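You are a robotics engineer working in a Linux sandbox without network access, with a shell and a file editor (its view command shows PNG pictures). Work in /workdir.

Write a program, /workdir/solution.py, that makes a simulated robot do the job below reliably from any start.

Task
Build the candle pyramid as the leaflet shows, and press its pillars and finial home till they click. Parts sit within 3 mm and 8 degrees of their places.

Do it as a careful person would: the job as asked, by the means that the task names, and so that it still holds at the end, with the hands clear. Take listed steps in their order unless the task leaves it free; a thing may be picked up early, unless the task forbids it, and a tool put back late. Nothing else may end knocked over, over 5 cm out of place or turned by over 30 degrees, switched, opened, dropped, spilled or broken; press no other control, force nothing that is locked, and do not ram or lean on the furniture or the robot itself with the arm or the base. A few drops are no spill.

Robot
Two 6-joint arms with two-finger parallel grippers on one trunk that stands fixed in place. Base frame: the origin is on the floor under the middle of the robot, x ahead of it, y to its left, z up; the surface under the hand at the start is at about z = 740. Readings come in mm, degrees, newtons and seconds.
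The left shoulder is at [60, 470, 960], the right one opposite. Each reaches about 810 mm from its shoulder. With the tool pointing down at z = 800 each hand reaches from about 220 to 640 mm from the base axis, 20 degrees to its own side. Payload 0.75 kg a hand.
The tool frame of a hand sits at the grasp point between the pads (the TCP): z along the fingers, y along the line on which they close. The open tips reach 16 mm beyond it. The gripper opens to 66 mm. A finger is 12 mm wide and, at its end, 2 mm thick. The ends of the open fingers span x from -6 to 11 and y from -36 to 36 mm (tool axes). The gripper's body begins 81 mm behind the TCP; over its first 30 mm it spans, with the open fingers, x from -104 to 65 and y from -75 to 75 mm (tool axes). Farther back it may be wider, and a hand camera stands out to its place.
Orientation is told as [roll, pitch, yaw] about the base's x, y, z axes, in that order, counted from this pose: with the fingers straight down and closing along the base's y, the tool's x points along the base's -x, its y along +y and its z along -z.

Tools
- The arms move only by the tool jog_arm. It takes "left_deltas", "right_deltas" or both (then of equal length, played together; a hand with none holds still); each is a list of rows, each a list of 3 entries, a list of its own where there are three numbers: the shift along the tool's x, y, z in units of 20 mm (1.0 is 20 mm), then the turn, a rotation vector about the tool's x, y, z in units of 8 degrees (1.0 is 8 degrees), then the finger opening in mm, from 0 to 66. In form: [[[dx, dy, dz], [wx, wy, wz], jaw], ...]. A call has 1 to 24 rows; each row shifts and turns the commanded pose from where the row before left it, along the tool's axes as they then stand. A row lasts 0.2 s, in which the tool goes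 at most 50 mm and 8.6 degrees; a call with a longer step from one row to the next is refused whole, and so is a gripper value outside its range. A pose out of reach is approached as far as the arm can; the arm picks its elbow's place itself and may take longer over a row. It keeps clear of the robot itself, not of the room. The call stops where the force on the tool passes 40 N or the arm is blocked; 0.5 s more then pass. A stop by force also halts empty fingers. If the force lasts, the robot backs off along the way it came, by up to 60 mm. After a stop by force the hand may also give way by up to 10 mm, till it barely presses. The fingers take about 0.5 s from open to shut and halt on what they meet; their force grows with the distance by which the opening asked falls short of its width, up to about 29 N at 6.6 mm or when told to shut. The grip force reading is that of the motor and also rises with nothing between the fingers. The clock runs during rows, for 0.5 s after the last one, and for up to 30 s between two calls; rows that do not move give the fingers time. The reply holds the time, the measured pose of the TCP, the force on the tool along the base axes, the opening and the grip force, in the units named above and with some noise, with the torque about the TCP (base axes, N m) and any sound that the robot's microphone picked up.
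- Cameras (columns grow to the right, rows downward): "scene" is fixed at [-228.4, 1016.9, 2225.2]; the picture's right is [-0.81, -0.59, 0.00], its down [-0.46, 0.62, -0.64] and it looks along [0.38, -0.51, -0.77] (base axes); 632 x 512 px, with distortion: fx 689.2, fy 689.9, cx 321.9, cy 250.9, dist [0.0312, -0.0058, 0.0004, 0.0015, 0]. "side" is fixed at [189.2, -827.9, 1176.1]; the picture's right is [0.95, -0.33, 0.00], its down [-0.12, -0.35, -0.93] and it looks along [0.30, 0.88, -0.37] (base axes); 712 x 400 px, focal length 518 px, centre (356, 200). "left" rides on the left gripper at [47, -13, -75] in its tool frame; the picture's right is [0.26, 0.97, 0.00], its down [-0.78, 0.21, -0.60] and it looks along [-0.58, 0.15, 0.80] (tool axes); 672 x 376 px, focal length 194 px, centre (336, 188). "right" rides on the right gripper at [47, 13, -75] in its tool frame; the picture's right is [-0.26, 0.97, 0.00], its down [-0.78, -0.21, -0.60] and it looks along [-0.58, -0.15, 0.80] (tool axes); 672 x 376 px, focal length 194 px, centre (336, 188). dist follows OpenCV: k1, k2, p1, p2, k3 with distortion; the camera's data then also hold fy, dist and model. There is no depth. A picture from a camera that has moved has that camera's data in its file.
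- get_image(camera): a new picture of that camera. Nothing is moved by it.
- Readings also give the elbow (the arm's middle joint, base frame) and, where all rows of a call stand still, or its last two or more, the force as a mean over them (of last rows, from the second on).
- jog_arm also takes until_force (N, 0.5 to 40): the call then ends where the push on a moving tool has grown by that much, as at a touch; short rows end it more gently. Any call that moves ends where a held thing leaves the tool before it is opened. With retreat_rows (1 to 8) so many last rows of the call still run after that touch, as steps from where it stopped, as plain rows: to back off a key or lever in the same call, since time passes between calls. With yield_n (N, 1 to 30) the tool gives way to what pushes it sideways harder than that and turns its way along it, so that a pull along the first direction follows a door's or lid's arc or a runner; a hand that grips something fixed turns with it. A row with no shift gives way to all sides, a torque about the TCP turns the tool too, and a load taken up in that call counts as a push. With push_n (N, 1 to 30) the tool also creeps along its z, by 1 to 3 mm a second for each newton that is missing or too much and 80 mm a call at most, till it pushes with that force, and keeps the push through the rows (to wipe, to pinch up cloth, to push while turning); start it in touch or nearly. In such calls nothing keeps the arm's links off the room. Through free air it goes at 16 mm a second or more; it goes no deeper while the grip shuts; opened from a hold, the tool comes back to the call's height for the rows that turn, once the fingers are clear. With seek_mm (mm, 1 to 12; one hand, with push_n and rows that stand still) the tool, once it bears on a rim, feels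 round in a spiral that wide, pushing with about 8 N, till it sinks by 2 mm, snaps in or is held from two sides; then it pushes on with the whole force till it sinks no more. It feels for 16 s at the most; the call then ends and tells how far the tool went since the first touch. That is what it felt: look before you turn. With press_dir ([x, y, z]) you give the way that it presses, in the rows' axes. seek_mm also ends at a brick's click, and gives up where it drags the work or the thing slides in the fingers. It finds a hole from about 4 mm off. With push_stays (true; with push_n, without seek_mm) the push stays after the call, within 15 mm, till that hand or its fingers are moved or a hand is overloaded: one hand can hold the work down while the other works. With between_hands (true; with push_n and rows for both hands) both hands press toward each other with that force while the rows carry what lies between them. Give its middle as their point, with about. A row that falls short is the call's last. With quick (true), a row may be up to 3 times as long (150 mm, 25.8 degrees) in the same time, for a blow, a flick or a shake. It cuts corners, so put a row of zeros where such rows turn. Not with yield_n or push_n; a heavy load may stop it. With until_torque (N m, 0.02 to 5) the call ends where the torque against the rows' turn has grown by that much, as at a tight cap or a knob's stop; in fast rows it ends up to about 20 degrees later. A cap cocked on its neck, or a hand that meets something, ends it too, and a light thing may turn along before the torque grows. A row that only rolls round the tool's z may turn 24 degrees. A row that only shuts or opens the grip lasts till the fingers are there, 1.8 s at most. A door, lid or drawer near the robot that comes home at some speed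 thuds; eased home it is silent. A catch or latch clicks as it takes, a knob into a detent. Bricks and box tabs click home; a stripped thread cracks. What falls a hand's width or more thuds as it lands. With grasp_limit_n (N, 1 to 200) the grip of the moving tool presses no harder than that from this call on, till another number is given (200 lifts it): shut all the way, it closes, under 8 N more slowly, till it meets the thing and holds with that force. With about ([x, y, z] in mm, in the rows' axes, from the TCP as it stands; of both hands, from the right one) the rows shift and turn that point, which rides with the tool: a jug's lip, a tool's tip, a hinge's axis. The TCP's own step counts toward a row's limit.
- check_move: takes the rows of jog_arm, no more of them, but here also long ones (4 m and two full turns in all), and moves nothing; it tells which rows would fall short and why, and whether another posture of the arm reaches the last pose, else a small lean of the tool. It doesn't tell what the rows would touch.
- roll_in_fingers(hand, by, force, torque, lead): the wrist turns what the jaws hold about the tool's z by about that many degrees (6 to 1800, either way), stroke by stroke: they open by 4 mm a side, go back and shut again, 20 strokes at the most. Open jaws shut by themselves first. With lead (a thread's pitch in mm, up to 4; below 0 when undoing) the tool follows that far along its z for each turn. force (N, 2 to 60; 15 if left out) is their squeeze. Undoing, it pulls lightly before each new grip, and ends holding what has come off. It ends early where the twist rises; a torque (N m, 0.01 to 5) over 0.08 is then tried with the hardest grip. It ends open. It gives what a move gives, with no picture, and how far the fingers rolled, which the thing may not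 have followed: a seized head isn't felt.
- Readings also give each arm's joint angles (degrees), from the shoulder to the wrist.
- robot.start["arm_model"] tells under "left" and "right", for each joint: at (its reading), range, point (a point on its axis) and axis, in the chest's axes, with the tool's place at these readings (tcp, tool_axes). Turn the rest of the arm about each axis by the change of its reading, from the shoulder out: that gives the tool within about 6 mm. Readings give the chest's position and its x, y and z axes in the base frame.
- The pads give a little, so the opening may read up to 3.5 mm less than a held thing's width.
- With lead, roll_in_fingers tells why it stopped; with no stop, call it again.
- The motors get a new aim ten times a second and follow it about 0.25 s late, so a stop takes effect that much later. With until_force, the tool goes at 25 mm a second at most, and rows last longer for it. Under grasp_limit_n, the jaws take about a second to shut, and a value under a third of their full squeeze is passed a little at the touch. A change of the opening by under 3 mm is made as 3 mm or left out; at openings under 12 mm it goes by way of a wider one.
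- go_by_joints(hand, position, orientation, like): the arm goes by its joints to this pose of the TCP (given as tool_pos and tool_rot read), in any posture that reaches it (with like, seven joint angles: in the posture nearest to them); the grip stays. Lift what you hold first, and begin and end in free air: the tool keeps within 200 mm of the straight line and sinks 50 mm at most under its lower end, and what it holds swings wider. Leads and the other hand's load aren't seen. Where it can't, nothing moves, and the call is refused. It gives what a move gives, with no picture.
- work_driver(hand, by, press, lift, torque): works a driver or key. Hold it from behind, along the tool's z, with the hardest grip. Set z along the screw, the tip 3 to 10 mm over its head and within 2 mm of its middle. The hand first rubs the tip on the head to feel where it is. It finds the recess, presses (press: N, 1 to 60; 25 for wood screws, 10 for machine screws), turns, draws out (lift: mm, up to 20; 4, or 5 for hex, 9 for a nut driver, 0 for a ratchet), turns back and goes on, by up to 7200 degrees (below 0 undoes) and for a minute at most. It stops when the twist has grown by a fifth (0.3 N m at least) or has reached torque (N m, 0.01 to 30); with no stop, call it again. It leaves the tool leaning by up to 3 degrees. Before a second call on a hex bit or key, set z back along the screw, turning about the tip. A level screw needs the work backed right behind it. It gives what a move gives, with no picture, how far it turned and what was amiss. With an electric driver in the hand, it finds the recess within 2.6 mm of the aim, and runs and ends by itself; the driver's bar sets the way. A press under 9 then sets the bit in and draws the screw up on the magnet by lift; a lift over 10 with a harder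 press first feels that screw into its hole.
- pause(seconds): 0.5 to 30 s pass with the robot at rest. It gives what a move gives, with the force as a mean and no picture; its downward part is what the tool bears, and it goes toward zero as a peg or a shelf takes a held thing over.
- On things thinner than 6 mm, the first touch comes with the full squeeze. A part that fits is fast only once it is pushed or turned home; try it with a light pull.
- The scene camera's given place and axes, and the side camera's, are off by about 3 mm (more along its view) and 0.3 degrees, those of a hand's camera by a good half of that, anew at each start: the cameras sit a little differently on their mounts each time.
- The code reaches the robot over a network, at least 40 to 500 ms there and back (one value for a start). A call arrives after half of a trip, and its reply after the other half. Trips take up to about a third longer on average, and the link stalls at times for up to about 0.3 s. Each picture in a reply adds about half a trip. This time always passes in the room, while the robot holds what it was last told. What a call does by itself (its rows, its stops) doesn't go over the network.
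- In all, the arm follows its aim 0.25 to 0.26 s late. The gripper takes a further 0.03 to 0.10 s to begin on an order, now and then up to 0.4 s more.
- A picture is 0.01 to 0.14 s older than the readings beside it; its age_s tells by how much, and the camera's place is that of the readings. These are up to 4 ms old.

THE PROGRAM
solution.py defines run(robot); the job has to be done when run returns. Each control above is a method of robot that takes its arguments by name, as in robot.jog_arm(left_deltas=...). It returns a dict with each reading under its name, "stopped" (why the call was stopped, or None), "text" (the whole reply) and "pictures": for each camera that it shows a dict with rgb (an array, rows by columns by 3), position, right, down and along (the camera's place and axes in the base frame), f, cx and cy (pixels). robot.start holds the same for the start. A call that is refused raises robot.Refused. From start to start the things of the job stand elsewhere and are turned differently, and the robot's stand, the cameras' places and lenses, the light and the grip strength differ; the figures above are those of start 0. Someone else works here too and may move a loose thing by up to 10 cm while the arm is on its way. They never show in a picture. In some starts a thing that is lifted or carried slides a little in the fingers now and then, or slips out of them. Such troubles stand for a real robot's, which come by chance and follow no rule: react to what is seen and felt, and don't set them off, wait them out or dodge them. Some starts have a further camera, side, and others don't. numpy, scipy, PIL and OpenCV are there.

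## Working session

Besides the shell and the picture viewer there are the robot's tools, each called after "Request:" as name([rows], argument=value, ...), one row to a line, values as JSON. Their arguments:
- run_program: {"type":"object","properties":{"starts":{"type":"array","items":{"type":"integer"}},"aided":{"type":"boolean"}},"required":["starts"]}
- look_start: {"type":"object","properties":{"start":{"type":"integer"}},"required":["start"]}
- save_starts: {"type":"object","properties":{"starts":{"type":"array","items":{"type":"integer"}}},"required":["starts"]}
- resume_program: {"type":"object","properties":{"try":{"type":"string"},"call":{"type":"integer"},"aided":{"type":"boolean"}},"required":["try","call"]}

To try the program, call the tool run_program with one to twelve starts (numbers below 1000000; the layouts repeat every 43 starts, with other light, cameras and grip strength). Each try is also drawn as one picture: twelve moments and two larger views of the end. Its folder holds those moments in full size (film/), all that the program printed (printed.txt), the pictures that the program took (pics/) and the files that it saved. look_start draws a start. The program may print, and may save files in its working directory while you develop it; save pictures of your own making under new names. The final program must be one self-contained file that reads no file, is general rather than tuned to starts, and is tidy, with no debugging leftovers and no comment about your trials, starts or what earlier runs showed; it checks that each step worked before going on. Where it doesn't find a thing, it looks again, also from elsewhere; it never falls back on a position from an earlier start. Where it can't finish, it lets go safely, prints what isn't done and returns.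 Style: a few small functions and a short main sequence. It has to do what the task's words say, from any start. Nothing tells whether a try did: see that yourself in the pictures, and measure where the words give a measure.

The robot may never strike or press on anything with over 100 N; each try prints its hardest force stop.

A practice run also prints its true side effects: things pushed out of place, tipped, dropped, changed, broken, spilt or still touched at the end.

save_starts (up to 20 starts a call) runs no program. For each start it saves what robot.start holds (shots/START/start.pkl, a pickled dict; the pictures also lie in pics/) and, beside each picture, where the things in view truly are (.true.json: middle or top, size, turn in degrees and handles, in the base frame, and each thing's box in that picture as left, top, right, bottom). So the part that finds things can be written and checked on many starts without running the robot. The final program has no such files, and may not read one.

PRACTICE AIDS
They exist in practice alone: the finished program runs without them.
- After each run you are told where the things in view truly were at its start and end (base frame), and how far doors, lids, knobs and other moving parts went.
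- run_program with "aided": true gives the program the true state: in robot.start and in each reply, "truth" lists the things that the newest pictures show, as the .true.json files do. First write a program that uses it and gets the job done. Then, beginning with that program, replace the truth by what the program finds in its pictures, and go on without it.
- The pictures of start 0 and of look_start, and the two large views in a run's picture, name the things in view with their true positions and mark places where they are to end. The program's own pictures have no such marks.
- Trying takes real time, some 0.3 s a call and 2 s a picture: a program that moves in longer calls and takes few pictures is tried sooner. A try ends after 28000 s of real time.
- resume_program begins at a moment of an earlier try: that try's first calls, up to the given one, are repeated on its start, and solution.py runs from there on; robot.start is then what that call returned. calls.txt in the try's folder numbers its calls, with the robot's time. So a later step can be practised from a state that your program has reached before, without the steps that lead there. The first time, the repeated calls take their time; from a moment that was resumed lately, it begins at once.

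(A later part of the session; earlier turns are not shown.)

```bash
cd /workdir; sed -n 420,790p src/p9_skills.py
```

```text
    "pillar": ("base", [shift(*at, SEAT) for at in PILLAR_SOCKETS]),
    "yoke": ("base", [shift(0, 0, SEAT + 114)]),
    "spindle": ("turntable", [shift(0, 0, PLATE)]),
    "hub": ("spindle", [shift(0, 0, 121.7)]),
    "vane": ("hub", [shift(0, 0, 19) @ slot for slot in SLOTS]),
    "finial": ("hub", [shift(0, 0, 19)]),
}


def seat_pose(shop, kind, k):
    """Where a part of this kind belongs, as the things that hold it now stand."""
    parent, seats = SEATS[kind]
    T = shop.one(parent).T @ seats[k]
    if kind == "yoke":
        a, b = (apply(pillar.T, UP * 114) for pillar in sorted(shop.all("pillar"), key=lambda pillar: pillar.seat))
        return shift(*(a + b) / 2) @ turn("z", bearing(a - b))
    if kind == "spindle":
        axis = apply(shop.one("yoke").T, UP * 5) - T[:3, 3]
        return pose(T[:3, 3], Rotation.align_vectors([axis], [T[:3, 2]])[0].as_matrix() @ T[:3, :3])
    return T


def carrier(shop, kind):
    """The thing with which a seated part of this kind moves."""
    return shop.one("yoke" if kind == "spindle" else SEATS[kind][0])


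def free_seats(shop, kind):
    return [k for k in range(len(SEATS[kind][1])) if all(part.seat != k for part in shop.all(kind))]


def sits(shop, part, k):
    """Whether a part is where it belongs."""
    x, y, z = apply(inverse(seat_pose(shop, part.kind, k)), part.T[:3, 3])
    tilt = angle_between(seat_pose(shop, part.kind, k)[:3, 2], part.T[:3, 2])
    math.hypot(x, y) < 12 and log("SITS", part.kind, np.array([x, y, z, tilt]))  #dev
    return math.hypot(x, y) < 4.5 and -6 < z < (5 if part.kind in PRESS_GRIPS else 2.5) and tilt < 6.5


def seat_poses(shop, kind):
    return [seat_pose(shop, kind, k) for k in free_seats(shop, kind)]


def best_plan(shop, parts):
    """The part that is best taken to a free seat next, and the plan for it."""
    seats = seat_poses(shop, parts[0].kind)
    plans = [(part, plan_transfer(shop.arms, part, seats, shop.obstacles(part))) for part in parts]
    return min(plans, key=lambda option: option[1].cost)


def spin_rotor(shop, angle):
    """Turn the rotor by one of its vanes, with a free hand; returns whether there was a way."""
    hub = shop.one("hub")
    vanes = [vane for vane in shop.all("vane") if vane.seat is not None]
    arms, spin = [arm for arm in shop.arms if not arm.held], hub.T @ turn("z", angle) @ inverse(hub.T)
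    obstacles = shop.obstacles(*vanes, *(arm.held for arm in shop.arms))
    plans = [(vane, plan_transfer(arms, vane, [spin @ vane.T], obstacles, ROOT_GRIPS)) for vane in vanes]
    vane, plan = min(plans, key=lambda option: option[1].cost, default=(None, Plan()))
    log("  rotor", angle, plan.cost)  #dev
    if arm := plan.arm:
        close_in(shop, plan, vane)
        arm.set_opening(plan.grip.width + 4)
        arc = [hub.T @ turn("z", share * angle) @ vane.local @ plan.grip.T for share in np.linspace(0, 1, 9)[1:]]
        arm.follow([arm.joints_for(T) for T in arc], 40, free=False)
        hub.local = hub.local @ turn("z", angle)
        unsettle(shop)
        back_off(arm)
        shop.track(shop.look(arm), vane)
    return arm is not None


def turn_rotor(shop, cost):
    """Turn the rotor toward where the next step, whose cost this tells, is clearly easier; returns whether it was turned."""
    costs, enough = {}, min(cost() - 2, AWKWARD + 2)
    for angle in (30, -30, 60, -60, 90, -90, 120, -120, 150, -150, 180):
        if abs(angle) / 60 < min(costs.values(), default=np.inf) - 2:
            with turned_by(shop.one("hub"), angle):
                if (then := cost()) < enough:
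                    costs[angle] = then + abs(angle) / 60
    log("  turns", round(enough, 1), {k: round(v, 1) for k, v in costs.items()})  #dev
    steps = dict.fromkeys(float(np.clip(angle, -60, 60)) for angle in sorted(costs, key=costs.get))
    return any(spin_rotor(shop, step) for step in steps)


def plan_passing(shop, vanes, grips):
    """The vane that is best picked up by one of these grips for the other hand to take, and the plan for that."""
    def sequel(grip):
        return 0.0 if grip in passing_grips() else min(1 + plan_relay(None, grip).cost / 2, 5)
    plans = [(vane, plan_transfer(shop.arms, vane, [vane.T], shop.obstacles(vane), grips, sequel)) for vane in vanes]
    vane, plan = min(plans, key=lambda option: option[1].cost, default=(None, Plan()))
    log("PASS", len(grips), round(plan.cost, 2), plan.arm and (plan.arm.side, plan.grip.width, (plan.grip.T @ plan.grip.pads)[:3, 3], (vane.T @ plan.grip.T)[:3, 2], plan.grip.play))  #dev
    return vane, plan


def take_vane(shop, vanes):
    """Pick up one of these vanes, or else turn the rotor for that; returns whether there was a way.

    Vanes that are easily passed on go first, while there is a choice of slots for the other hand.
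    """
    def onward(arm):
        return plan_onward(arm, vanes[0], seat_poses(shop, "vane"), shop.obstacles(*vanes)).cost
    passed, passing = plan_passing(shop, [vane for vane in vanes if not vane.parent], passing_grips())
    if passing.cost < HANDY and onward(shop.other(passing.arm)) < HANDY:
        vane, plan = passed, passing
    else:
        vane, plan = best_plan(shop, vanes)
        log("PLAN vane", plan.arm and plan.arm.side, round(plan.cost, 2), *([(plan.grip.T @ plan.grip.pads)[:3, 3], plan.grip.T[:3, 2], plan.arm.joints_for(vane.T @ plan.grip.T).round()] if plan.arm else []))  #dev
    if plan.cost > AWKWARD:
        if turn_rotor(shop, lambda: best_plan(shop, vanes)[1].cost):
            return True
        vane, plan = plan_passing(shop, vanes, [grip.but(rough=True) for grip in ANY_GRIPS["vane"]])
        takers = [plan.arm, shop.other(plan.arm)] if plan.arm else []
        if passing.cost < plan.cost:
            vane, plan, takers = passed, passing, [shop.other(passing.arm), passing.arm]
        for taker in takers:
            if onward(taker) < AWKWARD - 1.5:
                break
            if turn_rotor(shop, functools.partial(onward, taker)):
                return True
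    if plan.arm:
        pick(shop, plan, vane)
    return plan.arm is not None


def take_next(shop, parts):
    """Pick up one of these like parts, or else make one handier to take; returns whether there was a way."""
    kind = parts[0].kind
    if kind == "vane":
        return take_vane(shop, parts)
    if kind == "finial" and parts[0].T[2, 2] < 0.9:
        stand_up(shop, parts[0])
        return True
    part, plan = best_plan(shop, parts)
    log("PLAN", kind, plan.arm and plan.arm.side, round(plan.cost, 2), *([(plan.grip.T @ plan.grip.pads)[:3, 3], plan.grip.T[:3, 2], plan.arm.joints_for(part.T @ plan.grip.T).round()] if plan.arm else []))  #dev
    if plan.cost > AWKWARD and any(lay_handier(shop, other, seat_poses(shop, kind)) for other in parts):
        return True
    if plan.arm:
        pick(shop, plan, part)
    return plan.arm is not None


def ready_vane(shop, arm):
    """Pass a held vane between the hands and turn the rotor till it can be put in; returns the hand that then holds it."""
    def cost():
        return plan_carry(shop, arm, seat_poses(shop, "vane"), ENTRY["vane"] + HOVER)[0]
    for _ in range(3):
        if arm.grip.rough and arm.setbacks < SETBACKS:
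            arm = hand_over(shop, arm, seat_poses(shop, "vane"))
    for _ in range(3):
        if arm.grip.rough or arm.setbacks >= SETBACKS or cost() < AWKWARD or not turn_rotor(shop, cost):
            break
    return arm


def put_in(shop, arm):
    """Put the held part into a free seat, or else lay it down."""
    part, entry = arm.held, ENTRY[arm.held.kind]
    target, free = shop.one(SEATS[part.kind][0]), free_seats(shop, part.kind)
    if part.kind == "vane":
        arm = ready_vane(shop, arm)
    chosen = not arm.grip.rough and arm.setbacks < SETBACKS and carry(shop, arm, seat_poses(shop, part.kind), target)
    if not chosen:
        return lay_aside(shop, part)
    k, spin = free[chosen[0]], chosen[1]

    def place():
        return seat_pose(shop, part.kind, k) @ spin
    if part.kind == "spindle":
        thread(shop, arm, shop.one("yoke"), place, entry, last=False)
    thread(shop, arm, target, place, 19.5 if part.kind == "spindle" else entry, last=True)
    proud = 1.5 * (part.kind in PRESS_GRIPS and not part.clicked)
    lean = 0.4 if part.kind in ("spindle", "yoke") else 1.5
    shop.settle(part, carrier(shop, part.kind), place() @ shift(0, 0, proud),
                (0.4, 0.4, 1 + proud / 2, lean, lean, lean), place() @ shift(0, 0, entry))
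    unsettle(shop)
    if not let_go(shop, arm, part):
        raise Trouble("it didn't stay in its place", part)
    if not sits(shop, part, k):
        raise Trouble("it doesn't sit right")
    part.seat = k


def fit_part(shop, parts):
    """Put one of these like parts into its place, unless it is there already."""
    if not any(arm.held for arm in shop.arms):
        for part, k in itertools.product(parts, free_seats(shop, parts[0].kind)):
            if sits(shop, part, k):
                shop.settle(part, carrier(shop, part.kind), part.T, np.multiply(ROUGHLY, 0.4)).seat = k
                return
        if not (take_next(shop, parts) or clear_way(shop, parts[0])):
            raise Trouble("no grip would do", parts[0])
    for arm in [arm for arm in shop.arms if arm.held]:
        if arm.held in parts:
            put_in(shop, arm)
        else:
            lay_aside(shop, arm.held)


def press_home(shop, part):
    """Press a pillar or the finial down till it clicks."""
    plan = plan_transfer(shop.arms, part, [part.T], shop.obstacles(part), PRESS_GRIPS[part.kind])
    log("PRESS", part.kind, plan.arm and plan.arm.side, round(plan.cost, 2), *([plan.grip.T[:3, 2], plan.arm.joints_for(part.T @ plan.grip.T).round()] if plan.arm else []))  #dev
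    if not plan.arm:
        raise Trouble("no grip would do")
    arm = plan.arm
    close_in(shop, plan, part)
    shop.belief.loosen(part, (0.4, 0.4, 2, 1, 1, 0))
    unsettle(shop)
    arm.set_opening(0 if part.kind == "pillar" else 5)
    log("  width", arm.width)  #dev
    if not arm.empty:
        arm.push_down(PRESS_FORCES, 9)
    back_off(arm)
    shop.track(shop.look(arm), part)
    sits(shop, part, part.seat)  #dev
    if not part.clicked:
        raise Trouble("it didn't click")


def base_spot(shop):
    """A place for the base that both arms reach well, and to which it can be slid clear of the other things."""
    xy = np.mgrid[330:600:6, -120:140:6].reshape(2, -1).T
    xy = xy[shop.on_table(xy, 102)]
    ways = np.linspace(xy, shop.one("base").T[:2, 3], 8, endpoint=False)
    cost = sum((np.maximum(np.linalg.norm(xy - SHOULDERS[side][:2], axis=1) - easy, 0) / 50) ** 2
               for side, easy in (("left", 520), ("right", 560)))
    for body in shop.bodies:
        if body.kind != "base" and not holder(shop, body):
            gaps = cKDTree(apply(body.T, body.shape.skin(8)[0])[:, :2]).query(ways)[0] - 98
            cost += 10 * np.maximum(10 - gaps.min(0), 0) + (body.kind not in SUPPORTS) * np.maximum(60 - gaps[0], 0) / 20
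    return xy[cost.argmin()]


def place_base(shop, base):
    """Slide the base, which is too heavy to lift at arm's length, to where both arms can build on it."""
    spot = base_spot(shop)
    if np.linalg.norm(base.T[:2, 3] - spot) > 20 or abs(bearing(base.T[:3, 0]) % 180 - 135) > 25:
        places = [shift(*spot, TABLE_Z) @ turn("z", yaw) for yaw in (-45, -37, -53)]
        plan = plan_transfer(shop.arms, base, places, shop.obstacles(base))
        grasp(shop, plan, base)
        arm, hold = plan.arm, inverse(base.T) @ plan.arm.tool.T
        end = min(equal_poses(base, places), key=lambda T: strain(arm.joints_for(T @ hold)))
        log("  slide", arm.side, step_between(base.T, end), arm.joints_for(end @ hold).round())  #dev
        try:
            arm.slide(shift(0, 0, 4) @ end @ hold, 80, free=False)
        finally:
            shop.settle(base, None, laid_flat(arm.tool.T @ inverse(hold)), np.multiply(FLAT, (0.3, 0.3, 1, 1, 1, 2)))
        log("  slid", step_between(end @ hold, arm.tool.T), arm.force)  #dev
        if not let_go(shop, arm, base):
            raise Trouble("it didn't stay where it was put", base)
    base.seat = 0


def next_step(shop):
    """The first step of the leaflet that isn't done: its name, a function and what that works on."""
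    base = shop.one("base")
    if len(shop.family(base)) == 1:
        if base.seat is None:
            return "the base", place_base, base
        for part in shop.all("vane") + shop.all("finial") if not holder(shop, shop.one("turntable")) else ():
            if holder(shop, part) or hemmed_in(shop, part):
                return "making room for the pyramid", lay_aside, part
    for kind in SEATS:
        if kind in DEV.get("skip", ()):  #dev
            continue  #dev
        loose = [part for part in shop.all(kind) if part.seat is None]
        for part in shop.all(kind):
            if kind in PRESS_GRIPS and part.seat is not None and not part.clicked:
                return f"the click of {kind} {len(shop.all(kind)) - len(loose)}", press_home, part
        if loose:
            return f"{kind} {len(shop.all(kind)) - len(loose) + 1}", fit_part, loose
    return None


def recover(shop, suspect):
    """Get the hands clear after some trouble, and look for what may have got lost."""
    suspects = [suspect] if suspect and not holder(shop, suspect) else []
    for arm in sorted(shop.arms, key=lambda arm: arm.held is not None):
        with contextlib.suppress(Trouble):
            if arm.held and arm.empty:
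                suspects.append(arm.held)
                shop.lose(arm.held)
                arm.held = None
            if arm.held:
                arm.setbacks += 1
                threaded = arm.held.kind == "spindle" and np.linalg.norm((arm.held.T - shop.one("base").T)[:2, 3]) < 20
                arm.slide(shift(0, 0, max(25, threaded * (YOKE_TOP + 12 - arm.held.T[2, 3]))) @ arm.tool.T, 80, free=False)
            elif arm.grip:
                back_off(arm)
    for body in suspects:
        shop.look_again(body)


def build(shop):
    """Work through the leaflet; returns the name of the step that couldn't be done, if any."""
    tries = collections.Counter()
    while step := next_step(shop):
        name, action, subject = step
        tries[name] += 0.5
        dev_step(shop, name)  #dev
        if tries[name] > TRIES or not shop.find_missing():
            return name
        try:
            action(shop, subject)
        except Trouble as trouble:
            log("TROUBLE", name, trouble)  #dev
            tries[name] += 0.5
            recover(shop, trouble.suspect)
    return None


def inspect(shop):
    """Look at the pyramid from all round; returns the parts that aren't seen in their places."""
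    parts = [body for body in shop.things if body.kind in SEATS and body.seat is not None]
    shares = collections.defaultdict(list)
    for view in shop.look_at(shop.one("base").T[:3, 3] + UP * 110, 210, shop.arms):
        for kind in ("turntable", "hub"):
            shop.track(view, shop.one(kind))
        for part, (count, share) in matches(view, shop.around(view.arm), parts).items():
            shares[part] += [share] if count >= SEEN else []
    log("INSPECT", [(part.kind, np.round(shares[part], 2)) for part in parts])  #dev
    return [part for part in parts if max(shares[part], default=1) < BORNE_OUT or not sits(shop, part, part.seat)]


def mend(shop):
    """Put back small parts that have come out of place; returns what is still amiss, if anything."""
    amiss = inspect(shop)
    if amiss and all(part.kind in ("fir", "toadstool", "snowman", "candle", "vane") for part in amiss):
        for part in amiss:
            part.seat = None
            shop.look_again(part)
        if undone := build(shop):
            return undone
        amiss = inspect(shop)
    return ", ".join(f"the seat of a {part.kind}" for part in amiss)


def clear_hands(shop):
    """Lay down what is still held, and take the hands away."""
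    for arm in shop.arms:
        with contextlib.suppress(Trouble):
            if arm.held:
                lay_aside(shop, arm.held)
        with contextlib.suppress(Trouble):
            if arm.grip:
                back_off(arm)
        with contextlib.suppress(Trouble):
            shop.go(arm, own_side(arm, *PARKED))


def find_things(shop):
    """Survey the table, if need be again from elsewhere; returns whether that worked."""
    for offset in ((0, 0, 0, 0, 0), (-20, 30, 30, 10, 5)):
        with contextlib.suppress(Trouble):
            shop.survey(offset)
            return shop.find_missing()
    return False


def run(robot):
    shop = Workshop(robot)
    undone = build(shop) or mend(shop) if find_things(shop) else "finding all the parts"
    clear_hands(shop)
    print(f"Not done: {undone}, and what comes after." if undone else "The pyramid is built.")
```

```bash
cd /workdir; cat src/p7_plan.py
```

```text
# ---------------------------------------------------------------- planning grasps and paths

PLATFORM_EDGE, PLATFORM_TOP = 180.0, 840.0
FULL_TURN = range(0, 360, 15)
CLEAR_ENOUGH, BRUSH, HANDS_APART = 12.0, 1.5, 6.0
YOKE_LEVEL = 870.0


@functools.cache
def hand_shape(opening):
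    return Shape(SOLIDS["palm"] + copies(SOLIDS["finger"], [shift(0, opening / 2)])
                 + copies(SOLIDS["other finger"], [shift(0, -opening / 2)]))


def coarse_skin(shape):
    return shape.skin(2.5 + 2.5 * (shape.radius // 100))[0]


class Obstacles:
    """The table, the robot's platform and the surfaces of some bodies. What things lie on may be brushed."""

    def __init__(self, bodies):
        skins = [apply(body.T, coarse_skin(body.shape)) - UP * BRUSH * (body.kind in SUPPORTS) for body in bodies]
        self.points = np.vstack([np.zeros((0, 3)), *skins]).T.astype(np.float32, order="C")
        self.supports = [Body(body.kind, body.T) for body in bodies if body.kind in SUPPORTS]

    def distance(self, shape, T):
        """How far a shape at this pose is from the bodies, up to a limit."""
        local = (T[:3, :3].T.astype(np.float32) @ self.points).T - (T[:3, 3] @ T[:3, :3]).astype(np.float32)
        return shape.gaps(local, 22).min(initial=22)

    def clearance(self, shape, T):
        """How far a shape at this pose is from everything, up to a limit."""
        corners = apply(T, shape.vertices)
        floor = (corners[:, 2] - floor_heights(self.supports, corners[:, :2])).min() + BRUSH
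        platform = np.maximum(corners[:, 0] - PLATFORM_EDGE, corners[:, 2] - PLATFORM_TOP).min()
        return min(self.distance(shape, T), floor, platform - 10)


def strain(q):
    """The cost of postures: it grows toward the ends of the joints' ranges and is infinite beyond them."""
    room = np.minimum(q - JOINT_LOW, JOINT_HIGH - q)
    upper, fore = np.radians(q[..., 1]), np.radians(q[..., 1] + q[..., 2])
    reach = UPPER_ARM[0] * np.cos(upper) + UPPER_ARM[2] * np.sin(upper) + FOREARM * np.sin(fore)
    cost = (np.maximum(1 - room / [10, 13, 30, 40, 22, 40], 0) ** 2).sum(-1) * 2 + np.maximum(220 - reach, 0) / 20
    cost += (np.maximum(36 - q[..., 2], 0) / 8) ** 2 + (q[..., 3] / 150) ** 2 + (q[..., 5] / 200) ** 2
    return np.where((room > 0).all(-1) & (reach > 150), cost, np.inf)


def reluctance(arm, tools):
    """The cost of tool poses that are like those at which the arm has lately failed to grip."""
    return sum(2.5 * (np.linalg.norm((tools - T)[..., :3, :] / (0.6, 0.6, 0.6, 50), axis=(-2, -1)) < 1) for T in arm.failures)


def tightness(clearance):
    """The cost of passing things this closely."""
    return np.inf if clearance < 0.8 else 6 / clearance - 0.5 if clearance < CLEAR_ENOUGH else 0.0


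def cheapest(costs, extra, tries):
    """A low cost and its index. The slow extra cost is worked out for the likeliest options only."""
    best = (np.inf, None)
    for tried, k in enumerate(np.argsort(costs)):
        if not costs[k] < best[0] - 0.2 or (tried >= tries and best[1] is not None):
            break
        best = min(best, (costs[k] + extra(k), k), key=lambda option: option[0])
    return best


class Grip:
    """A way to take a part, with the tool's pose in the part's frame as it closes in (T) and once it holds.

    The two differ where the fingers come in rolled against a flat part and turn it as they shut.
    A rough grip is only good for laying a part elsewhere.
    """

    def __init__(self, place, lean, width, cost=0.0, depth=7.0, roll=0, rough=False, spare=14):
        self.pads = shift(3.5, 0, depth)
        self.T, self.held = (place @ turn("x", angle) @ turn("y", 180 - lean) @ inverse(self.pads) for angle in (roll, 0))
        self.width, self.cost, self.rough = width, cost, rough
        self.play, self.square = 3 if rough else 1 + abs(roll) / 14, not roll
        self.opening = min(round(width + spare), 66)

    def but(self, **changes):
        grip = copy.copy(self)
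        vars(grip).update(changes)
        return grip


def round_grips(*holds):
    """Grips from all leans at (height, width, cost) on a round part; the camera should see its foot."""
    return [Grip(shift(0, 0, z), lean, width, cost + abs(lean - 28) / 40, depth)
            for z, width, cost in holds for depth in (7, 12) for lean in range(-64, 69, 4)]


def side_grips(*holds):
    """Rough grips at (height, width) on a round part that lies on its side."""
    return [Grip(shift(0, 0, z), sign * lean, width, abs(lean - 90) / 40, 13, rough=True)
            for z, width in holds for sign in (1, -1) for lean in range(42, 139, 12)]


ROOT_GRIPS = [Grip(shift(x, 0, 12.5), lean, 5, abs(lean - 14) / 25 + x / 20, 9.5, spare=10) for x in (6, 10) for lean in range(-6, 39, 4)]
EDGE_GRIPS = [Grip(shift(x, y, z) @ turn("x", roll + side) @ turn("z", flip), lean, width,
                   abs(lean) / 60 + abs(roll) / 20 + abs(y) / 2 + width / 40, 14, rough=True)
              for x, z, width in ((15, 9.4, 19), (0, 1.9, 34)) for side, sign in ((90, -1), (-90, 1)) for y in (0, 1.5 * sign)
              for flip in (0, 180) for lean in range(-54, 55, 9) for roll in (-26, -13, 0, 13, 26)]
TAB_GRIPS = [Grip(shift(0, y * side, -9) @ turn("x", -90 * side) @ turn("z", flip), lean, 10, 1 + abs(lean) / 60 + y / 2, 14,
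                  rough=True, spare=10)
             for side in (1, -1) for y in (0, 1.5) for flip in (90, -90) for lean in range(-81, 82, 9)]
BLADE_GRIPS = [Grip(BLADE_PITCH @ shift(x, 6 * side) @ turn("x", -90 * side) @ turn("z", flip), lean, 1.6,
                    abs(lean - 10) / 60 + abs(roll) / 25, 10, roll, rough=True, spare=16)
               for x in (50, 66) for side in (1, -1) for flip in (0, 180) for lean in range(-48, 49, 12)
               for roll in (-22, -11, 0, 11, 22)]
END_GRIPS = [Grip(shift(9.5, 0.8, 13.8) @ turn("z", 90 * sign), sign * lean, 29, 3 + abs(lean - 39) / 20, 15.6, spare=10).but(play=1.5)
             for sign in (1, -1) for lean in range(27, 52, 6)]
GRIPS = {
    "base": [Grip(shift(0, 0, 26) @ turn("z", yaw), lean, 21.4, abs(lean - 20) / 40, 11)
             for yaw in range(0, 180, 12) for lean in range(10, 46, 5)],
    "turntable": round_grips((35, 15.2, 0)),
    "fir": round_grips((34, 18.2, 0), (21, 22, 0.5)),
    "toadstool": round_grips((34, 24, 0.3), (22, 16, 0)),
    "snowman": round_grips((20, 22, 0.2), (36, 16.5, 0.2)),
    "candle": round_grips((52, 13.8, 0), (40, 13.8, 0.3)),
    "pillar": round_grips((103, 15.2, 0)),
    "spindle": round_grips((130, 7.4, 0.3), (114, 14.4, 0)),
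    "yoke": [Grip(shift(x, 0, 5.5), lean, 16, abs(lean - 20) / 40, 10) for x in (-22, 22) for lean in range(-44, 45, 4)],
    "hub": round_grips((11, 54.2, 0)),
    "vane": ROOT_GRIPS + END_GRIPS,
    "finial": round_grips((31, 15.6, 0), (17, 10.6, 0.3)),
}
ROUGH_GRIPS = {
    "fir": side_grips((14, 11), (34, 18.2)), "toadstool": side_grips((18, 16), (34, 24)),
    "snowman": side_grips((20, 22), (36, 16.5)), "candle": side_grips((20, 13.8), (45, 13.8)),
    "pillar": side_grips((45, 15), (75, 12)), "spindle": side_grips((80, 5.2), (114, 14.4)),
    "vane": EDGE_GRIPS + TAB_GRIPS + BLADE_GRIPS,
    "finial": side_grips((4, 14.6), (17, 10.6), (31, 15.6)),
}
ANY_GRIPS = {kind: grips + ROUGH_GRIPS.get(kind, []) for kind, grips in GRIPS.items()}
PRESS_GRIPS = {
    "pillar": [Grip(shift(0, 0, 117.5 + abs(lean) / 12), lean, 7.8, abs(lean - 15) / 20, 15.5) for lean in range(-40, 41, 5)],
    "finial": [Grip(shift(0, 0, 41), lean, 7, abs(lean) / 10, 15.5) for lean in range(-20, 21, 5)],
}
TURNS = {"vane": [0], "yoke": [0, 180], "base": [0, 180]}
SYMMETRY = {kind: np.array([turn("z", yaw) for yaw in TURNS.get(kind, FULL_TURN)]) for kind in GRIPS}
ENTRY = {"base": 0, "turntable": 13, "fir": 9, "toadstool": 9, "snowman": 9, "candle": 14, "pillar": 13, "yoke": 11.5,
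         "spindle": 102, "hub": 16, "vane": 15, "finial": 9}
BACK_OFF, LIFT, HOVER = 35.0, 34.0, 20.0


def exits(T, lift=LIFT):
    """Where the tool stands before it closes in on a pose, and after it has lifted a part from there."""
    return T @ shift(0, 0, -BACK_OFF), shift(0, 0, lift) @ T


class Visits:
    """The cost for an arm of holding a part by a grip, for several poses of the part."""

    def __init__(self, arm, grip, part, poses, lift):
        self.grip, self.part, self.poses = grip, part, poses
        tools = poses @ grip.T
        self.strains = strain(arm.joints_for(np.array([tools, *exits(tools, lift)]))).max(0) + reluctance(arm, tools)

    def tightness(self, k, obstacles):
        """The cost of reaching the part in between other things, and of lifting it out."""
        T = self.poses[k] @ self.grip.T
        before, above = exits(T)
        opened, shut = hand_shape(self.grip.opening), hand_shape(round(self.grip.width))
        least = opened.gaps(apply(inverse(self.grip.T), coarse_skin(self.part.shape))).min() + 4
        for shape, stop in ((opened, T), (opened, T @ shift(0, 0, -BACK_OFF / 2)), (opened, before), (shut, above)):
            if least > 0.8:
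                least = min(least, obstacles.clearance(shape, stop))
        return tightness(least)

    def best(self, obstacles):
        """The lowest cost, and the part's pose for it."""
        cost, k = cheapest(self.strains, lambda k: self.tightness(k, obstacles), 6)
        return cost, None if k is None else self.poses[k]


def equal_poses(part, poses):
    """All poses in which a part would look the same as in these."""
    if part.kind not in TURNS:
        poses = [T @ turn("z", bearing(T[2])) for T in poses]
    return np.concatenate([T @ SYMMETRY[part.kind] for T in poses])


Plan = collections.namedtuple("Plan", "cost arm grip", defaults=(np.inf, None, None))


def plan_transfer(arms, part, seats, obstacles, grips=None, sequel=lambda grip: 0.0):
    """The best arm and grip for taking a part to one of some seats. A part in a stand must be gripped squarely."""
    starts, ends, lift = equal_poses(part, [part.T]), equal_poses(part, seats), ENTRY[part.kind] + HOVER
    options = [(arm, grip, Visits(arm, grip, part, starts, LIFT), Visits(arm, grip.but(T=grip.held), part, ends, lift))
               for arm, grip in itertools.product(arms, grips or GRIPS[part.kind]) if grip.square or not part.parent]
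    least = [grip.cost + picks.strains.min() + places.strains.min() for _, grip, picks, places in options]
    taken = {}

    def extra(k):
        _, grip, picks, places = options[k]
        cost, taken[k] = picks.best(obstacles)
        return grip.cost + cost + places.best(obstacles)[0] + sequel(grip) - least[k] if np.isfinite(cost) else cost
    cost, k = cheapest(least, extra, 24)
    if k is None:
        return Plan()
    arm, grip = options[k][:2]
    spin = inverse(part.T) @ taken[k]
    return Plan(cost, arm, grip.but(T=spin @ grip.T, held=spin @ grip.held))


def hands_apart(hold, grip):
    """How close a hand that takes a part by a grip comes to one that has this hold on it."""
    points = apply(inverse(grip.T) @ hold.held, coarse_skin(hand_shape(hold.opening)))
    return min(hand_shape(grip.opening).gaps(points + UP * way, 25).min() for way in (0, BACK_OFF / 2, BACK_OFF))


@functools.cache
def passing_grips():
    """The rough grips on a vane that leave its root free for the other hand."""
    return [grip for grip in TAB_GRIPS + BLADE_GRIPS if all(hands_apart(grip, other) > HANDS_APART for other in ROOT_GRIPS[::5])]


def crowding(hold, grip):
    """The cost of taking a part by a grip from the other hand's hold."""
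    return tightness(hands_apart(hold, grip) - HANDS_APART / 2) if hold else 0.0


def plan_onward(arm, part, seats, obstacles, hold=None):
    """The best grip for an arm to bring a vane to one of some seats, if it gets the vane from the other hand."""
    visits = [Visits(arm, grip, part, np.array(seats), ENTRY["vane"] + HOVER) for grip in ROOT_GRIPS]
    cost, k = cheapest([v.grip.cost + v.strains.min() for v in visits],
                       lambda k: visits[k].best(obstacles)[0] - visits[k].strains.min() + crowding(hold, ROOT_GRIPS[k]), 8)
    return Plan() if k is None else Plan(cost, arm, ROOT_GRIPS[k])


def plan_relay(arm, hold):
    """The best grip for an arm to take a vane from the other hand's hold, only to pass it back."""
    grips = [grip for grip in passing_grips() if grip.square]
    costs = [grip.cost + 4 * max(grip.T[0, 2], 0) + max(angle_between(grip.T[:3, 2], hold.held[:3, 2]) - 110, 0) / 15 for grip in grips]
    cost, k = cheapest(costs, lambda k: 2 * crowding(hold, grips[k]), 30)
    return Plan() if k is None else Plan(cost, arm, grips[k])


def plan_meeting(giver, taker, grip, obstacles):
    """The pose of the giver's part at which the taker can best take it by this grip, or None."""
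    part, turns = giver.held, [turn("z", roll) for roll in range(0, 360, 30)]
    spots = [shift(x, y, z) for x in (300, 380, 460) for y in range(-220, 221, 55) for z in (960, 1020)]
    leans = [tool_pose(0, 0, 0, heading, tilt) @ T for heading in FULL_TURN for tilt in (15, 35, 55, 70) for T in turns]
    poses = (np.array(spots)[:, None] @ np.array(leans)).reshape(-1, 4, 4) @ inverse(grip.T)
    hands = [(giver, poses @ inverse(part.local)), (taker, poses @ grip.T)]
    above = cKDTree(obstacles.points[:2, obstacles.points[2] > YOKE_LEVEL].T)
    costs = np.array([2.0 * len(above.query_ball_point(T[:2, 3], 90)[:1]) for T in spots]).repeat(len(leans))
    for arm, tools in hands:
        costs += np.maximum(strain(arm.joints_for(tools)), strain(arm.joints_for(exits(tools)[0])))
        costs += 8 * np.maximum(tools[:, 2, 2] + 0.4, 0) + np.abs(tools[:, 2, 3] - 940) / 100 + reluctance(arm, tools)

    def hindrance(k):
        shapes = [(part.shape, poses[k])] + [(hand_shape(20), tools[k]) for _, tools in hands]
        return 0.0 if all(obstacles.clearance(*placed) > 20 for placed in shapes) else np.inf
    cost, k = cheapest(costs, hindrance, 1)
    log("  meeting", round(cost, 2), *([poses[k][:3, 3].round()] + [(arm.joints_for(tools[k]).round(), tools[k][:3, 2]) for arm, tools in hands] if k is not None else []))  #dev
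    return None if k is None else poses[k]


def raised(arm, q, height):
    """Joints for the tool's pose at q raised by this much, drawn toward the shoulder where it has to be."""
    T = shift(0, 0, height) @ arm.pose_at(q)
    inward = unit((arm.stand.T[:3, 3] - T[:3, 3]) * [1, 1, 0])
    options = [arm.joints_for(shift(*inward * way) @ T) for way in (0, 20, 40, 70, 100, -30)]
    return next((joints for joints in options if np.isfinite(strain(joints))), None)


def hand_clearance(arm, T, obstacles):
    """How far a hand and its load would be from things, with the tool at this pose."""
    gap = obstacles.clearance(hand_shape(round(arm.width if arm.held else arm.opening)), T)
    return min(gap, obstacles.clearance(arm.held.shape, T @ arm.held.local)) if arm.held else gap


class Way:
    """The way of a hand and its load to a goal. It should keep 20 mm clear of things, less near its ends."""

    def __init__(self, arm, goal, obstacles):
        self.arm, self.goal, self.obstacles = arm, goal, obstacles
        self.ends = [(T[:3, 3], hand_clearance(arm, T, obstacles) - 2) for T in map(arm.pose_at, (arm.q, goal))]

    def slack(self, points):
        """By how much a joint path is clearer of things than it should be."""
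        poses, slack = [self.arm.pose_at(q) for q in paced(points, 70, 4)], np.inf
        for k in sorted(range(len(poses)), key=lambda k: k % 4):
            needed = min(20, *(gap + 0.2 * np.linalg.norm(poses[k][:3, 3] - end) for end, gap in self.ends))
            slack = min(slack, hand_clearance(self.arm, poses[k], self.obstacles) - needed)
            if slack < -6:
                break
        return slack

    def over_the_top(self):
        """Paths that rise, cross and come down again, the lowest first."""
        heights = (0, 30, 70, 120, 180, 250)
        starts, goals = ([raised(self.arm, q, height) if height else q for height in heights] for q in (self.arm.q, self.goal))
        for i, j in sorted(itertools.product(range(len(heights)), repeat=2), key=sum):
            if starts[i] is not None and goals[j] is not None:
                yield [starts[i]][:i] + [goals[j]][:j] + [self.goal]

    def detour(self, slack):
        """A path that is found by branching out at random from both ends, or None."""
        random, trees = np.random.default_rng(0), ([[self.arm.q]], [[self.goal]])
        for k in range(500):
            branch = trees[k % 2][random.integers(len(trees[k % 2]))]
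            q = branch[-1] + random.normal(0, (10, 10, 14, 8, 12, 10)) * random.uniform(0.2, 1.2)
            near = min(np.linalg.norm(self.arm.pose_at(q)[:3, 3] - end) for end, _ in self.ends) < 200
            if near and np.isfinite(strain(q)) and self.slack([branch[-1], q]) >= slack:
                trees[k % 2].append(branch + [q])
                for other in sorted(trees[1 - k % 2], key=lambda other: np.linalg.norm(other[-1] - q) + 30 * len(other))[:2]:
                    if self.slack([q, other[-1]]) >= slack:
                        return self.shortened(other + [q] + branch[::-1] if k % 2 else branch + [q] + other[::-1], slack)
        return None

    def shortened(self, points, slack):
        """The waypoints after the first that can't be left out."""
        k = next((k for k in range(len(points) - 1, 1, -1) if self.slack([points[0], points[k]]) >= slack), 1)
        return [points[k]] + (self.shortened(points[k:], slack) if k < len(points) - 1 else [])

    def path(self):
        """Joint waypoints to the goal, or None."""
        best = (-5.0, None)
        for path in self.over_the_top():
            best = max(best, (self.slack([self.arm.q, *path]), path), key=lambda option: option[0])
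            if best[0] >= 0:
                return path
        return self.detour(0) or best[1] or self.detour(-5)
```

```bash
cd /workdir; cat src/p5_arm.py; cat src/p3_parts.txt
```

```text
# ---------------------------------------------------------------- arms

SHOULDERS = {"left": (60, 470, 960), "right": (60, -470, 960)}
JOINT_LOW = np.array([-120, -95, 20, -168, 16, -168])
JOINT_HIGH = np.array([120, 68, 168, 168, 120, 168])
JOINT_SLACK = np.array([5, 1.5, 6, 8, 8, 8])
JOINT_AXES = (2, 1, 1, 0, 1, 0)
UPPER_ARM, FOREARM, HAND = (60, 0, 300), 300, 199.7
STIFFNESS = np.array([43, 265, 227, 78, 37, 10.4])
ARM_MODEL_ERROR = (0.25, 0.25, 0.25, 0.07, 0.07, 0.07)
EMPTY = 0.5


class Trouble(Exception):
    """A step that didn't work out, with the thing that may be elsewhere than it was thought to be."""

    def __init__(self, text, suspect=None):
        super().__init__(text)
        self.suspect = suspect


def joint_frames(q):
    """The frames of the six joints and of the tool, seen from the shoulder."""
    links = (turn("z", q[0]), turn("y", q[1]), shift(*UPPER_ARM) @ turn("y", q[2] - 90),
             shift(FOREARM) @ turn("x", q[3]), turn("y", q[4]), turn("x", q[5]), shift(HAND) @ turn("y", 90))
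    return list(itertools.accumulate(links, np.matmul))


def joint_jacobian(q):
    """The tool's step (mm and degrees) per degree of each joint."""
    *frames, tool = joint_frames(q)
    axes = np.array([F[:3, k] for F, k in zip(frames, JOINT_AXES)])
    levers = tool[:3, 3] - np.array(frames)[:, :3, 3]
    return np.c_[np.radians(np.cross(axes, levers)), axes].T


def joint_solution(T):
    """Joints for tool poses seen from the shoulder, with the wrist bent down (out of reach: a straight arm)."""
    x, y, z = np.moveaxis(T[..., :3, 3] - HAND * T[..., :3, 2], -1, 0)
    upper, offset = math.hypot(*UPPER_ARM), math.atan2(UPPER_ARM[0], UPPER_ARM[2])
    waist, reach = np.arctan2(y, x), np.sqrt(x * x + y * y + z * z)
    lift = np.arccos(np.clip((upper ** 2 + reach ** 2 - FOREARM ** 2) / (2 * upper * reach), -1, 1))
    elbow = np.arccos(np.clip((reach ** 2 - upper ** 2 - FOREARM ** 2) / (2 * upper * FOREARM), -1, 1)) + offset
    shoulder = np.arctan2(np.hypot(x, y), z) - lift - offset
    slope = shoulder + elbow
    along = np.stack([np.cos(waist) * np.sin(slope), np.sin(waist) * np.sin(slope), np.cos(slope)], -1)
    across = np.stack([-np.sin(waist), np.cos(waist), 0 * waist], -1)
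    M = np.stack([along, across, np.cross(along, across)], -2) @ T[..., :3, :3]
    wrist = [np.arctan2(M[..., 1, 2], -M[..., 2, 2]), np.arccos(np.clip(M[..., 0, 2], -1, 1)),
             np.arctan2(M[..., 0, 1], -M[..., 0, 0])]
    return np.degrees(np.stack([waist, shoulder, elbow, *wrist], -1))


def friction_band(q):
    """Middle and half width of the band by which the motors' aim leads the joints (degrees)."""
    _, _, elbow, wrist, pitch, _, tool = joint_frames(q)
    levers = np.array([elbow[:3, 3], wrist[:3, 3] - elbow[:3, 3], 80 * tool[:3, 2]])
    loads = np.cross(UP, levers) / 100
    shoulder_load, elbow_load = np.array([[1, 0.8, 0.3], [0, 0.8, 0.3]]) @ loads @ elbow[:3, 1]
    middle = [0, -0.27 * shoulder_load, -0.15 * elbow_load, -0.6 * loads[2] @ wrist[:3, 0], 0, 0]
    return np.array(middle), np.array([0.11, 0.19 * max(shoulder_load, 1.5), 0.41, 0.08, 0.17, 0.04])


def rows_between(poses, opening):
    """The rows of jog_arm that lead through these tool poses."""
    steps = [step_between(np.eye(4), inverse(A) @ B) for A, B in zip(poses, poses[1:])]
    return [[(s[:3] / 20).tolist(), (s[3:] / 8).tolist(), float(opening)] for s in steps]


class Linkage(Node):
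    """The six joints, whose unknowns are the offsets of their readings."""

    def __init__(self, parent):
        super().__init__(np.eye(4), parent)
        self.q, self.offsets = np.zeros(6), np.zeros(6)

    def spread(self):
        return self.parent.spread() @ joint_jacobian(self.q + self.offsets)

    def correct(self, step):
        self.offsets = self.offsets + step
        self.local = joint_frames(self.q + self.offsets)[-1]


class Arm:
    """An arm with its gripper and camera. Joint values are readings; poses are estimates of the true ones."""

    def __init__(self, robot, side, belief):
        self.robot, self.side, self.belief = robot, side, belief
        self.stand = belief.reset(Node(shift(*SHOULDERS[side])), (5, 5, 5, 0.4, 0.4, 0.4))
        self.linkage = belief.reset(Linkage(self.stand), (0.7, 0.5, 0.5, 3, 3, 3))
        self.tool = belief.reset(Node(np.eye(4), self.linkage), ARM_MODEL_ERROR)
        self.mounts = [inverse(self.read_pose(robot.start)) @ camera_pose(robot.start["pictures"][side])]
        self.camera = belief.reset(Node(self.mounts[0], self.tool), (1.3, 1.3, 1.3, 0.2, 0.2, 0.2))
        self.fingers = [Body(kind, np.eye(4), self.tool) for kind in ("finger", "other finger")]
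        self.palm = Body("palm", np.eye(4), self.tool)
        self.read(robot.start)
        self.opening, self.gain, self.trim = 66.0, 1.0, np.zeros((2, 6))
        self.work = self.held = self.grip = None
        self.setbacks, self.failures = 0, []
        self.aim, self.astray = self.q + friction_band(self.q)[0], False

    @property
    def q(self):
        return self.linkage.q

    @property
    def empty(self):
        """Whether the shut fingers hold nothing."""
        return self.width < EMPTY

    def read_pose(self, reply):
        spin = Rotation.from_euler("xyz", reply[self.side + "_tool_rot"], degrees=True).as_matrix()
        return pose(reply[self.side + "_tool_pos"], spin * [-1, 1, -1])

    def read(self, reply):
        self.width, self.force = reply[self.side + "_width"], np.array(reply[self.side + "_contact_force"])
        for finger, sign in zip(self.fingers, (1, -1)):
            finger.local = shift(0, sign * self.width / 2)
        self.reading = self.read_pose(reply)
        self.take_pose(self.reading)

    def take_pose(self, T):
        self.assume(joint_solution(inverse(shift(*SHOULDERS[self.side])) @ T))

    def assume(self, q):
        self.belief.fade(self.tool, math.exp(-(np.linalg.norm(q - self.q) + 1) / 25), ARM_MODEL_ERROR)
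        self.linkage.q = q
        self.linkage.correct(np.zeros(6))

    def pose_at(self, q):
        return self.stand.T @ joint_frames(q + self.linkage.offsets)[-1] @ self.tool.local

    def joints_for(self, T):
        return joint_solution(inverse(self.stand.T) @ T @ inverse(self.tool.local)) - self.linkage.offsets

    def lead(self, q, heading):
        """By how much the aim has to lead joints that move in these directions (-1 to 1)."""
        middle, half = friction_band(q)
        return middle + self.trim[0] + heading * (half + self.trim[1])

    def follow(self, path, speed=230.0, free=True):
        """Go through joint waypoints at about this speed (mm/s). Moves in free air improve the friction model."""
        if (np.minimum(path[-1] - JOINT_LOW, JOINT_HIGH - path[-1]) < -JOINT_SLACK).any():
            raise Trouble("out of reach")
        aims, points = [self.aim], [self.q, *path]
            heading = np.clip((b - a) / 0.05, -1, 1)
            aims += [a + self.lead(a, heading), b + self.lead(b, heading)]
        self.jog(paced(aims, speed))
        error = points[-1] - self.q
        dev_follow(self, error, heading, free)  #dev
        if free and (self.astray or np.abs(error).max() > 1.5):
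            self.aim, self.astray = self.aim - 0.7 * error, False
        elif free:
            self.trim += np.clip(error, -0.4, 0.4) * [0.2 + 0 * heading, 0.06 * heading]

    def slide(self, T, speed=120.0, free=True):
        """Move the tool along a straight line."""
        step = step_between(self.tool.T, T)
        shares = np.linspace(0, 1, 2 + int(np.linalg.norm(step / (15, 15, 15, 6, 6, 6))))[1:]
        self.follow([self.joints_for(nudged(self.tool.T, share * step)) for share in shares], speed, free)

    def push_down(self, forces, give):
        """Push straight down at the fingertips, ever harder, till there is a click or the tool sinks by too much."""
        start, drift = self.tool.T, np.zeros(6)
        for force in forces:
            sunk = start[2, 3] - self.tool.T[2, 3]
            if self.work.clicked or sunk > give:
                break
            q = self.joints_for(shift(0, 0, -sunk) @ start)
            drift += 0.6 * (q - self.q)
            levers = np.degrees(lever(12 * start[:3, 2]) @ joint_jacobian(q + self.linkage.offsets))[2] / 1000
            bend = np.degrees(-force * levers / STIFFNESS)
            aims = paced([self.aim, q + drift + bend + self.lead(q, np.tanh(3 * bend))], 70)
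            self.jog(aims + aims[-1:] * 2)
            log("  push", force, "bend", bend, "force", self.force, "moved", step_between(start, self.tool.T), "dq", self.q - q, self.width)  #dev
        self.follow([self.q], 90, free=False)

    def jog(self, aims):
        """Send the motors through these aims, one row each."""
        for k in range(0, len(aims), 24):
            poses = [joint_frames(q)[-1] for q in [self.aim, *aims[k:k + 24]]]
            try:
                reply = self.robot.jog_arm(**{self.side + "_deltas": rows_between(poses, self.opening)})
            except self.robot.Refused as refusal:
                raise Trouble(str(refusal)) from refusal
            self.aim = aims[k:k + 24][-1]
            if self.work and re.search("heard:.*(snap|click)", reply["text"]):
                self.work.clicked = True
            self.read(reply)
            if reply["stopped"] or "out of reach" in reply["text"]:
                middle, half = friction_band(self.q)
                self.aim, self.astray = self.q + np.clip(0, middle - half, middle + half), True
                raise Trouble(reply["stopped"] or "out of reach")

    def set_opening(self, opening):
        self.opening = opening
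        self.jog([self.aim] * 2)

    def picture(self):
        picture = self.robot.get_image(camera=self.side)["pictures"][self.side]
        self.mounts.append(inverse(self.reading) @ camera_pose(picture))
        mount = nudged(self.mounts[0], np.mean([step_between(self.mounts[0], M) for M in self.mounts], 0))
        self.take_pose(camera_pose(picture) @ inverse(mount))
        return picture

    def view(self, picture, q):
        """The view of a picture that was taken at these joints."""
        view = View(picture, self.gain)
        view.arm, view.q = self, q
        return self.place(view)

    def place(self, view):
        """Give a view the pose that is now believed for it, with the fingers and what they hold."""
        now = self.tool.T
        then = self.pose_at(view.q) @ inverse(now)
        view.T = then @ self.camera.T
        view.hand = [Body(body.kind, then @ body.T) for body in self.fingers + [self.held] if body]
        return view


def paced(points, speed, swing=7.8):
    """Joint values, one per row, along straight joint paths through the points, with a soft start and end."""
    dense = np.vstack([points[0]] + [np.linspace(a, b, 2 + int(np.abs(b - a).max() / 6))[1:]
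                                     for a, b in zip(points, points[1:])])
    poses = [joint_frames(q)[-1] for q in dense]
    steps = np.array([step_between(A, B) for A, B in zip(poses, poses[1:])])
    effort = np.max([np.linalg.norm(steps[:, :3], axis=1) / (0.2 * speed), np.linalg.norm(steps[:, 3:], axis=1) / swing,
                     np.abs(np.diff(dense, axis=0)).max(1) / 12], 0)
    ends = np.r_[0, np.cumsum(effort + 1e-6)]
    count = math.ceil(ends[-1] + 1)
    shares = np.r_[0.5, np.ones(count - 2), 0.5]
    at = np.cumsum(shares) / shares.sum() * ends[-1]
    return list(np.array([np.interp(at, ends, column) for column in dense.T]).T)


CUPS = [(x * 50, y * 60) for x in (1, -1) for y in (1, -1)]
PILLAR_SOCKETS = [(x * 66, 0) for x in (1, -1)]
FIGURE_SOCKETS = [turn("z", 60 + 120 * k) @ shift(31) for k in range(3)]
SLOTS = [turn("z", 60 * k) @ shift(17.35) for k in range(6)]
BLADE_PITCH = shift(0, 0, 11) @ turn("x", 39.2)
CANDLE_STANDS = [(0, y) for y in (93, 31, -31, -93)]
PILLAR_STANDS = [(79.8~, 92.9~), (80~, -2.3~)]
SPINDLE_STAND = (79.9~, -96.9~)
FIGURE_STANDS = [(-65~, -41.9~), (-155.1~, -41.8~), (-110.1~, -101.9~)]
VANE_STANDS = [shift(-180.3~ + 48 * k, 147.1~, 15.5~) @ turn("z", -90) for k in range(6)]
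FINIAL_STAND = (-30.1~, -60.8~)
DISC = 16.8~
PLATE = 22.1~

SOLIDS = {
    "base": rod(HOLE, 0, 11.3, 97.3) + turned(WOOD, (11.3, 97.7), (DISC, 92.8))
    + socket(BRASS, DISC, 29.7~, 10.7~, 4.2~)
    + copies(socket(WOOD, DISC, 29.6~, 10.7~, 4~), [shift(*at) for at in PILLAR_SOCKETS])
    + copies(rod(BRASS, DISC, DISC + 1, 15.5~) + socket(BRASS, DISC, 30.6~, 9.4~, 7.2~), [shift(*at) for at in CUPS]),
    "turntable": rod(BRASS, 0, 18, 3) + rod(WHITE, 18, PLATE, 44) + socket(WOOD, PLATE, 41.6~, 7.6~, 2.9~)
    + copies(socket(WOOD, PLATE, 30.9~, 7.7~, 3.9~), FIGURE_SOCKETS),
    "fir": rod(WOOD, 0, 9, 3.5) + rod(WOOD, 9, 18, 5.5) + turned(GREEN, (18.3~, 12~), (32, 5.9~))
    + turned(GREEN, (31.9~, 10~), (44, 3.9~)) + turned(GREEN, (44.2~, 7.5~), (57, 0.5)),
    "toadstool": rod(WOOD, 0, 9, 3.5) + rod(WHITE, 8.7~, 31, 8~)
    + turned(RED, (30.2~, 12.4~), (34, 12.5~), (40, 10.3~), (43, 7.7~), (45, 2)),
    "snowman": rod(WOOD, 0, 9, 3.5) + turned(WHITE, (9.1~, 7.3~), (13, 10.8~), (19, 11.2~), (25, 11.1~), (30, 6))
    + turned(WHITE, (29, 5.5), (32, 7.4~), (37, 8.3~), (42.5, 7.5~)) + rod(BLACK, 42, 44.1~, 8.7~) + rod(BLACK, 43, 52.1~, 5.4~),
    "candle": turned(RED, (0, 6.9), (62.8~, 6.9), (69.6~, 1.5)),
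    "pillar": rod(WOOD, 0, 14, 4) + rod(WOOD, 13, 25~, 8) + rod(RED, 17, 20.5, 8.2)
    + turned(WOOD, (24, 6.1~), (45, 7.5~), (82, 5.8~))
    + turned(WOOD, (82, 5.7), (91.6~, 7.5~), (113.9~, 8~)) + rod(RED, 106.3~, 109.8~, 8.2)
    + rod(WOOD, 113, 125.4~, 3.9~),
    "spindle": rod(BRASS, 0, 110, 2.6~) + rod(RED, 108~, 120, 7.2~) + rod(RED, 120.1~, 121.7~, 13.8~)
    + turned(BRASS, (121, 3.7), (135, 3.7), (137, 2)),
    "yoke": block(RED, -60, 60, -8~, 8~, 0.9~, 9.8~)
    + copies(socket(WOOD, 0, 10, 11.9~, 4.2~), [shift(*at) for at in PILLAR_SOCKETS]) + socket(WOOD, 0, 10, 12.1~, 3.1~),
    "hub": rod(WOOD, 0, 18.1, 27.1) + rod(WOOD, 18, 28.1, 2.9) + copies(block(HOLE, -5, 5, -2.5, 2.5, 18.9, 19), SLOTS),
    "vane": stack(WOOD, (-15.1, -3.8, 3.8, -1.3, 1.3), (-13, -5, 5, -2.5, 2.5), (0, -5, 5, -2.5, 2.5))
    + block(WOOD, -5, 24, -2.55, 2.55, 0, 18.8)
    + copies(leaf(BLADE, 1.6, (20.9, 6.3), (78.9, 20.5), (83.3, 18.5), (88.3, 8.5), (90, 3)), [BLADE_PITCH]),
    "finial": rod(HOLE, -0.05, 0, 3.1) + rod(RED, 0, 7.9, 7.3) + rod(RED, 7, 28, 5.35)
    + turned(RED, (23.7, 5.1), (26.7, 7.8), (35.1, 7.8), (45.5, 0.7)),
    "right board": block(BOARD, -182.5~, 111.3~, -131.1~, 127.1~, -8, 0)
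    + copies(socket(BOARD, 0, 11.3~, 12.1~, 8.1~), [shift(*at) for at in CANDLE_STANDS])
    + copies(socket(BOARD, 0, 12.9~, 8.9~, 4.5), [shift(*at) for at in PILLAR_STANDS])
    + copies(socket(BOARD, 0, 7.2~, 9.1~, 4.6~), [shift(*at) for at in FIGURE_STANDS])
    + rod(BOARD, 0, 23~, 8.1~, SPINDLE_STAND) + socket(BOARD, 0, 15~, 9.3~, 4.5, (-125.7~, 69.5~)),
    "left board": block(BOARD, -207.9~, 86.7~, -90.2~, 168.5~, -8, 0) + socket(BOARD, 0, 9.4~, 12.5~, 8.1~, FINIAL_STAND)
    + copies(block(BOARD, -9~, 9~, -6.8~, 6.8~, -15.5, -0.4~), VANE_STANDS),
    "leaflet": copies(block(WHITE, 0, 2, -210~, 210~, 0, 297~), [turn("y", 29~)]),
    "pyramid": rod(WOOD, 0, 140, 85) + rod(WOOD, 155, 205, 110),
    "palm": block(BLACK, -32, 32, -79, 79, -115, -77) + block(BLACK, 20, 69, -40, 40, -115, -68)
    + stack(BLACK, (-138, -80, -66, -29, 29), (-118, -116, -30, -29, 29), (-92, -105, -96, -29, 29))
    + block(BLACK, -70, 0, -29, 29, -140, -105) + block(BLACK, -42, 42, -48, 48, -245, -111),
    "finger": stack(BLACK, (-37, -19.4~, 19.2~, 4.7~, 27~), (-10, -9.4~, 14.5~, 2~, 15.5~), (15.6~, -0.3~, 9.2~, -0.6~, 1.3~))
    + stack(BLACK, (-75, -23, 24, 8, 24), (-56, -25, 21, 6.3, 24), (-37, -19.6, 19, 5, 24))
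    + copies(rod(BLACK, 4, 24.8~, 9~), [shift(19.1~, 0, -48.6~) @ turn("x", -90)]),
}
```

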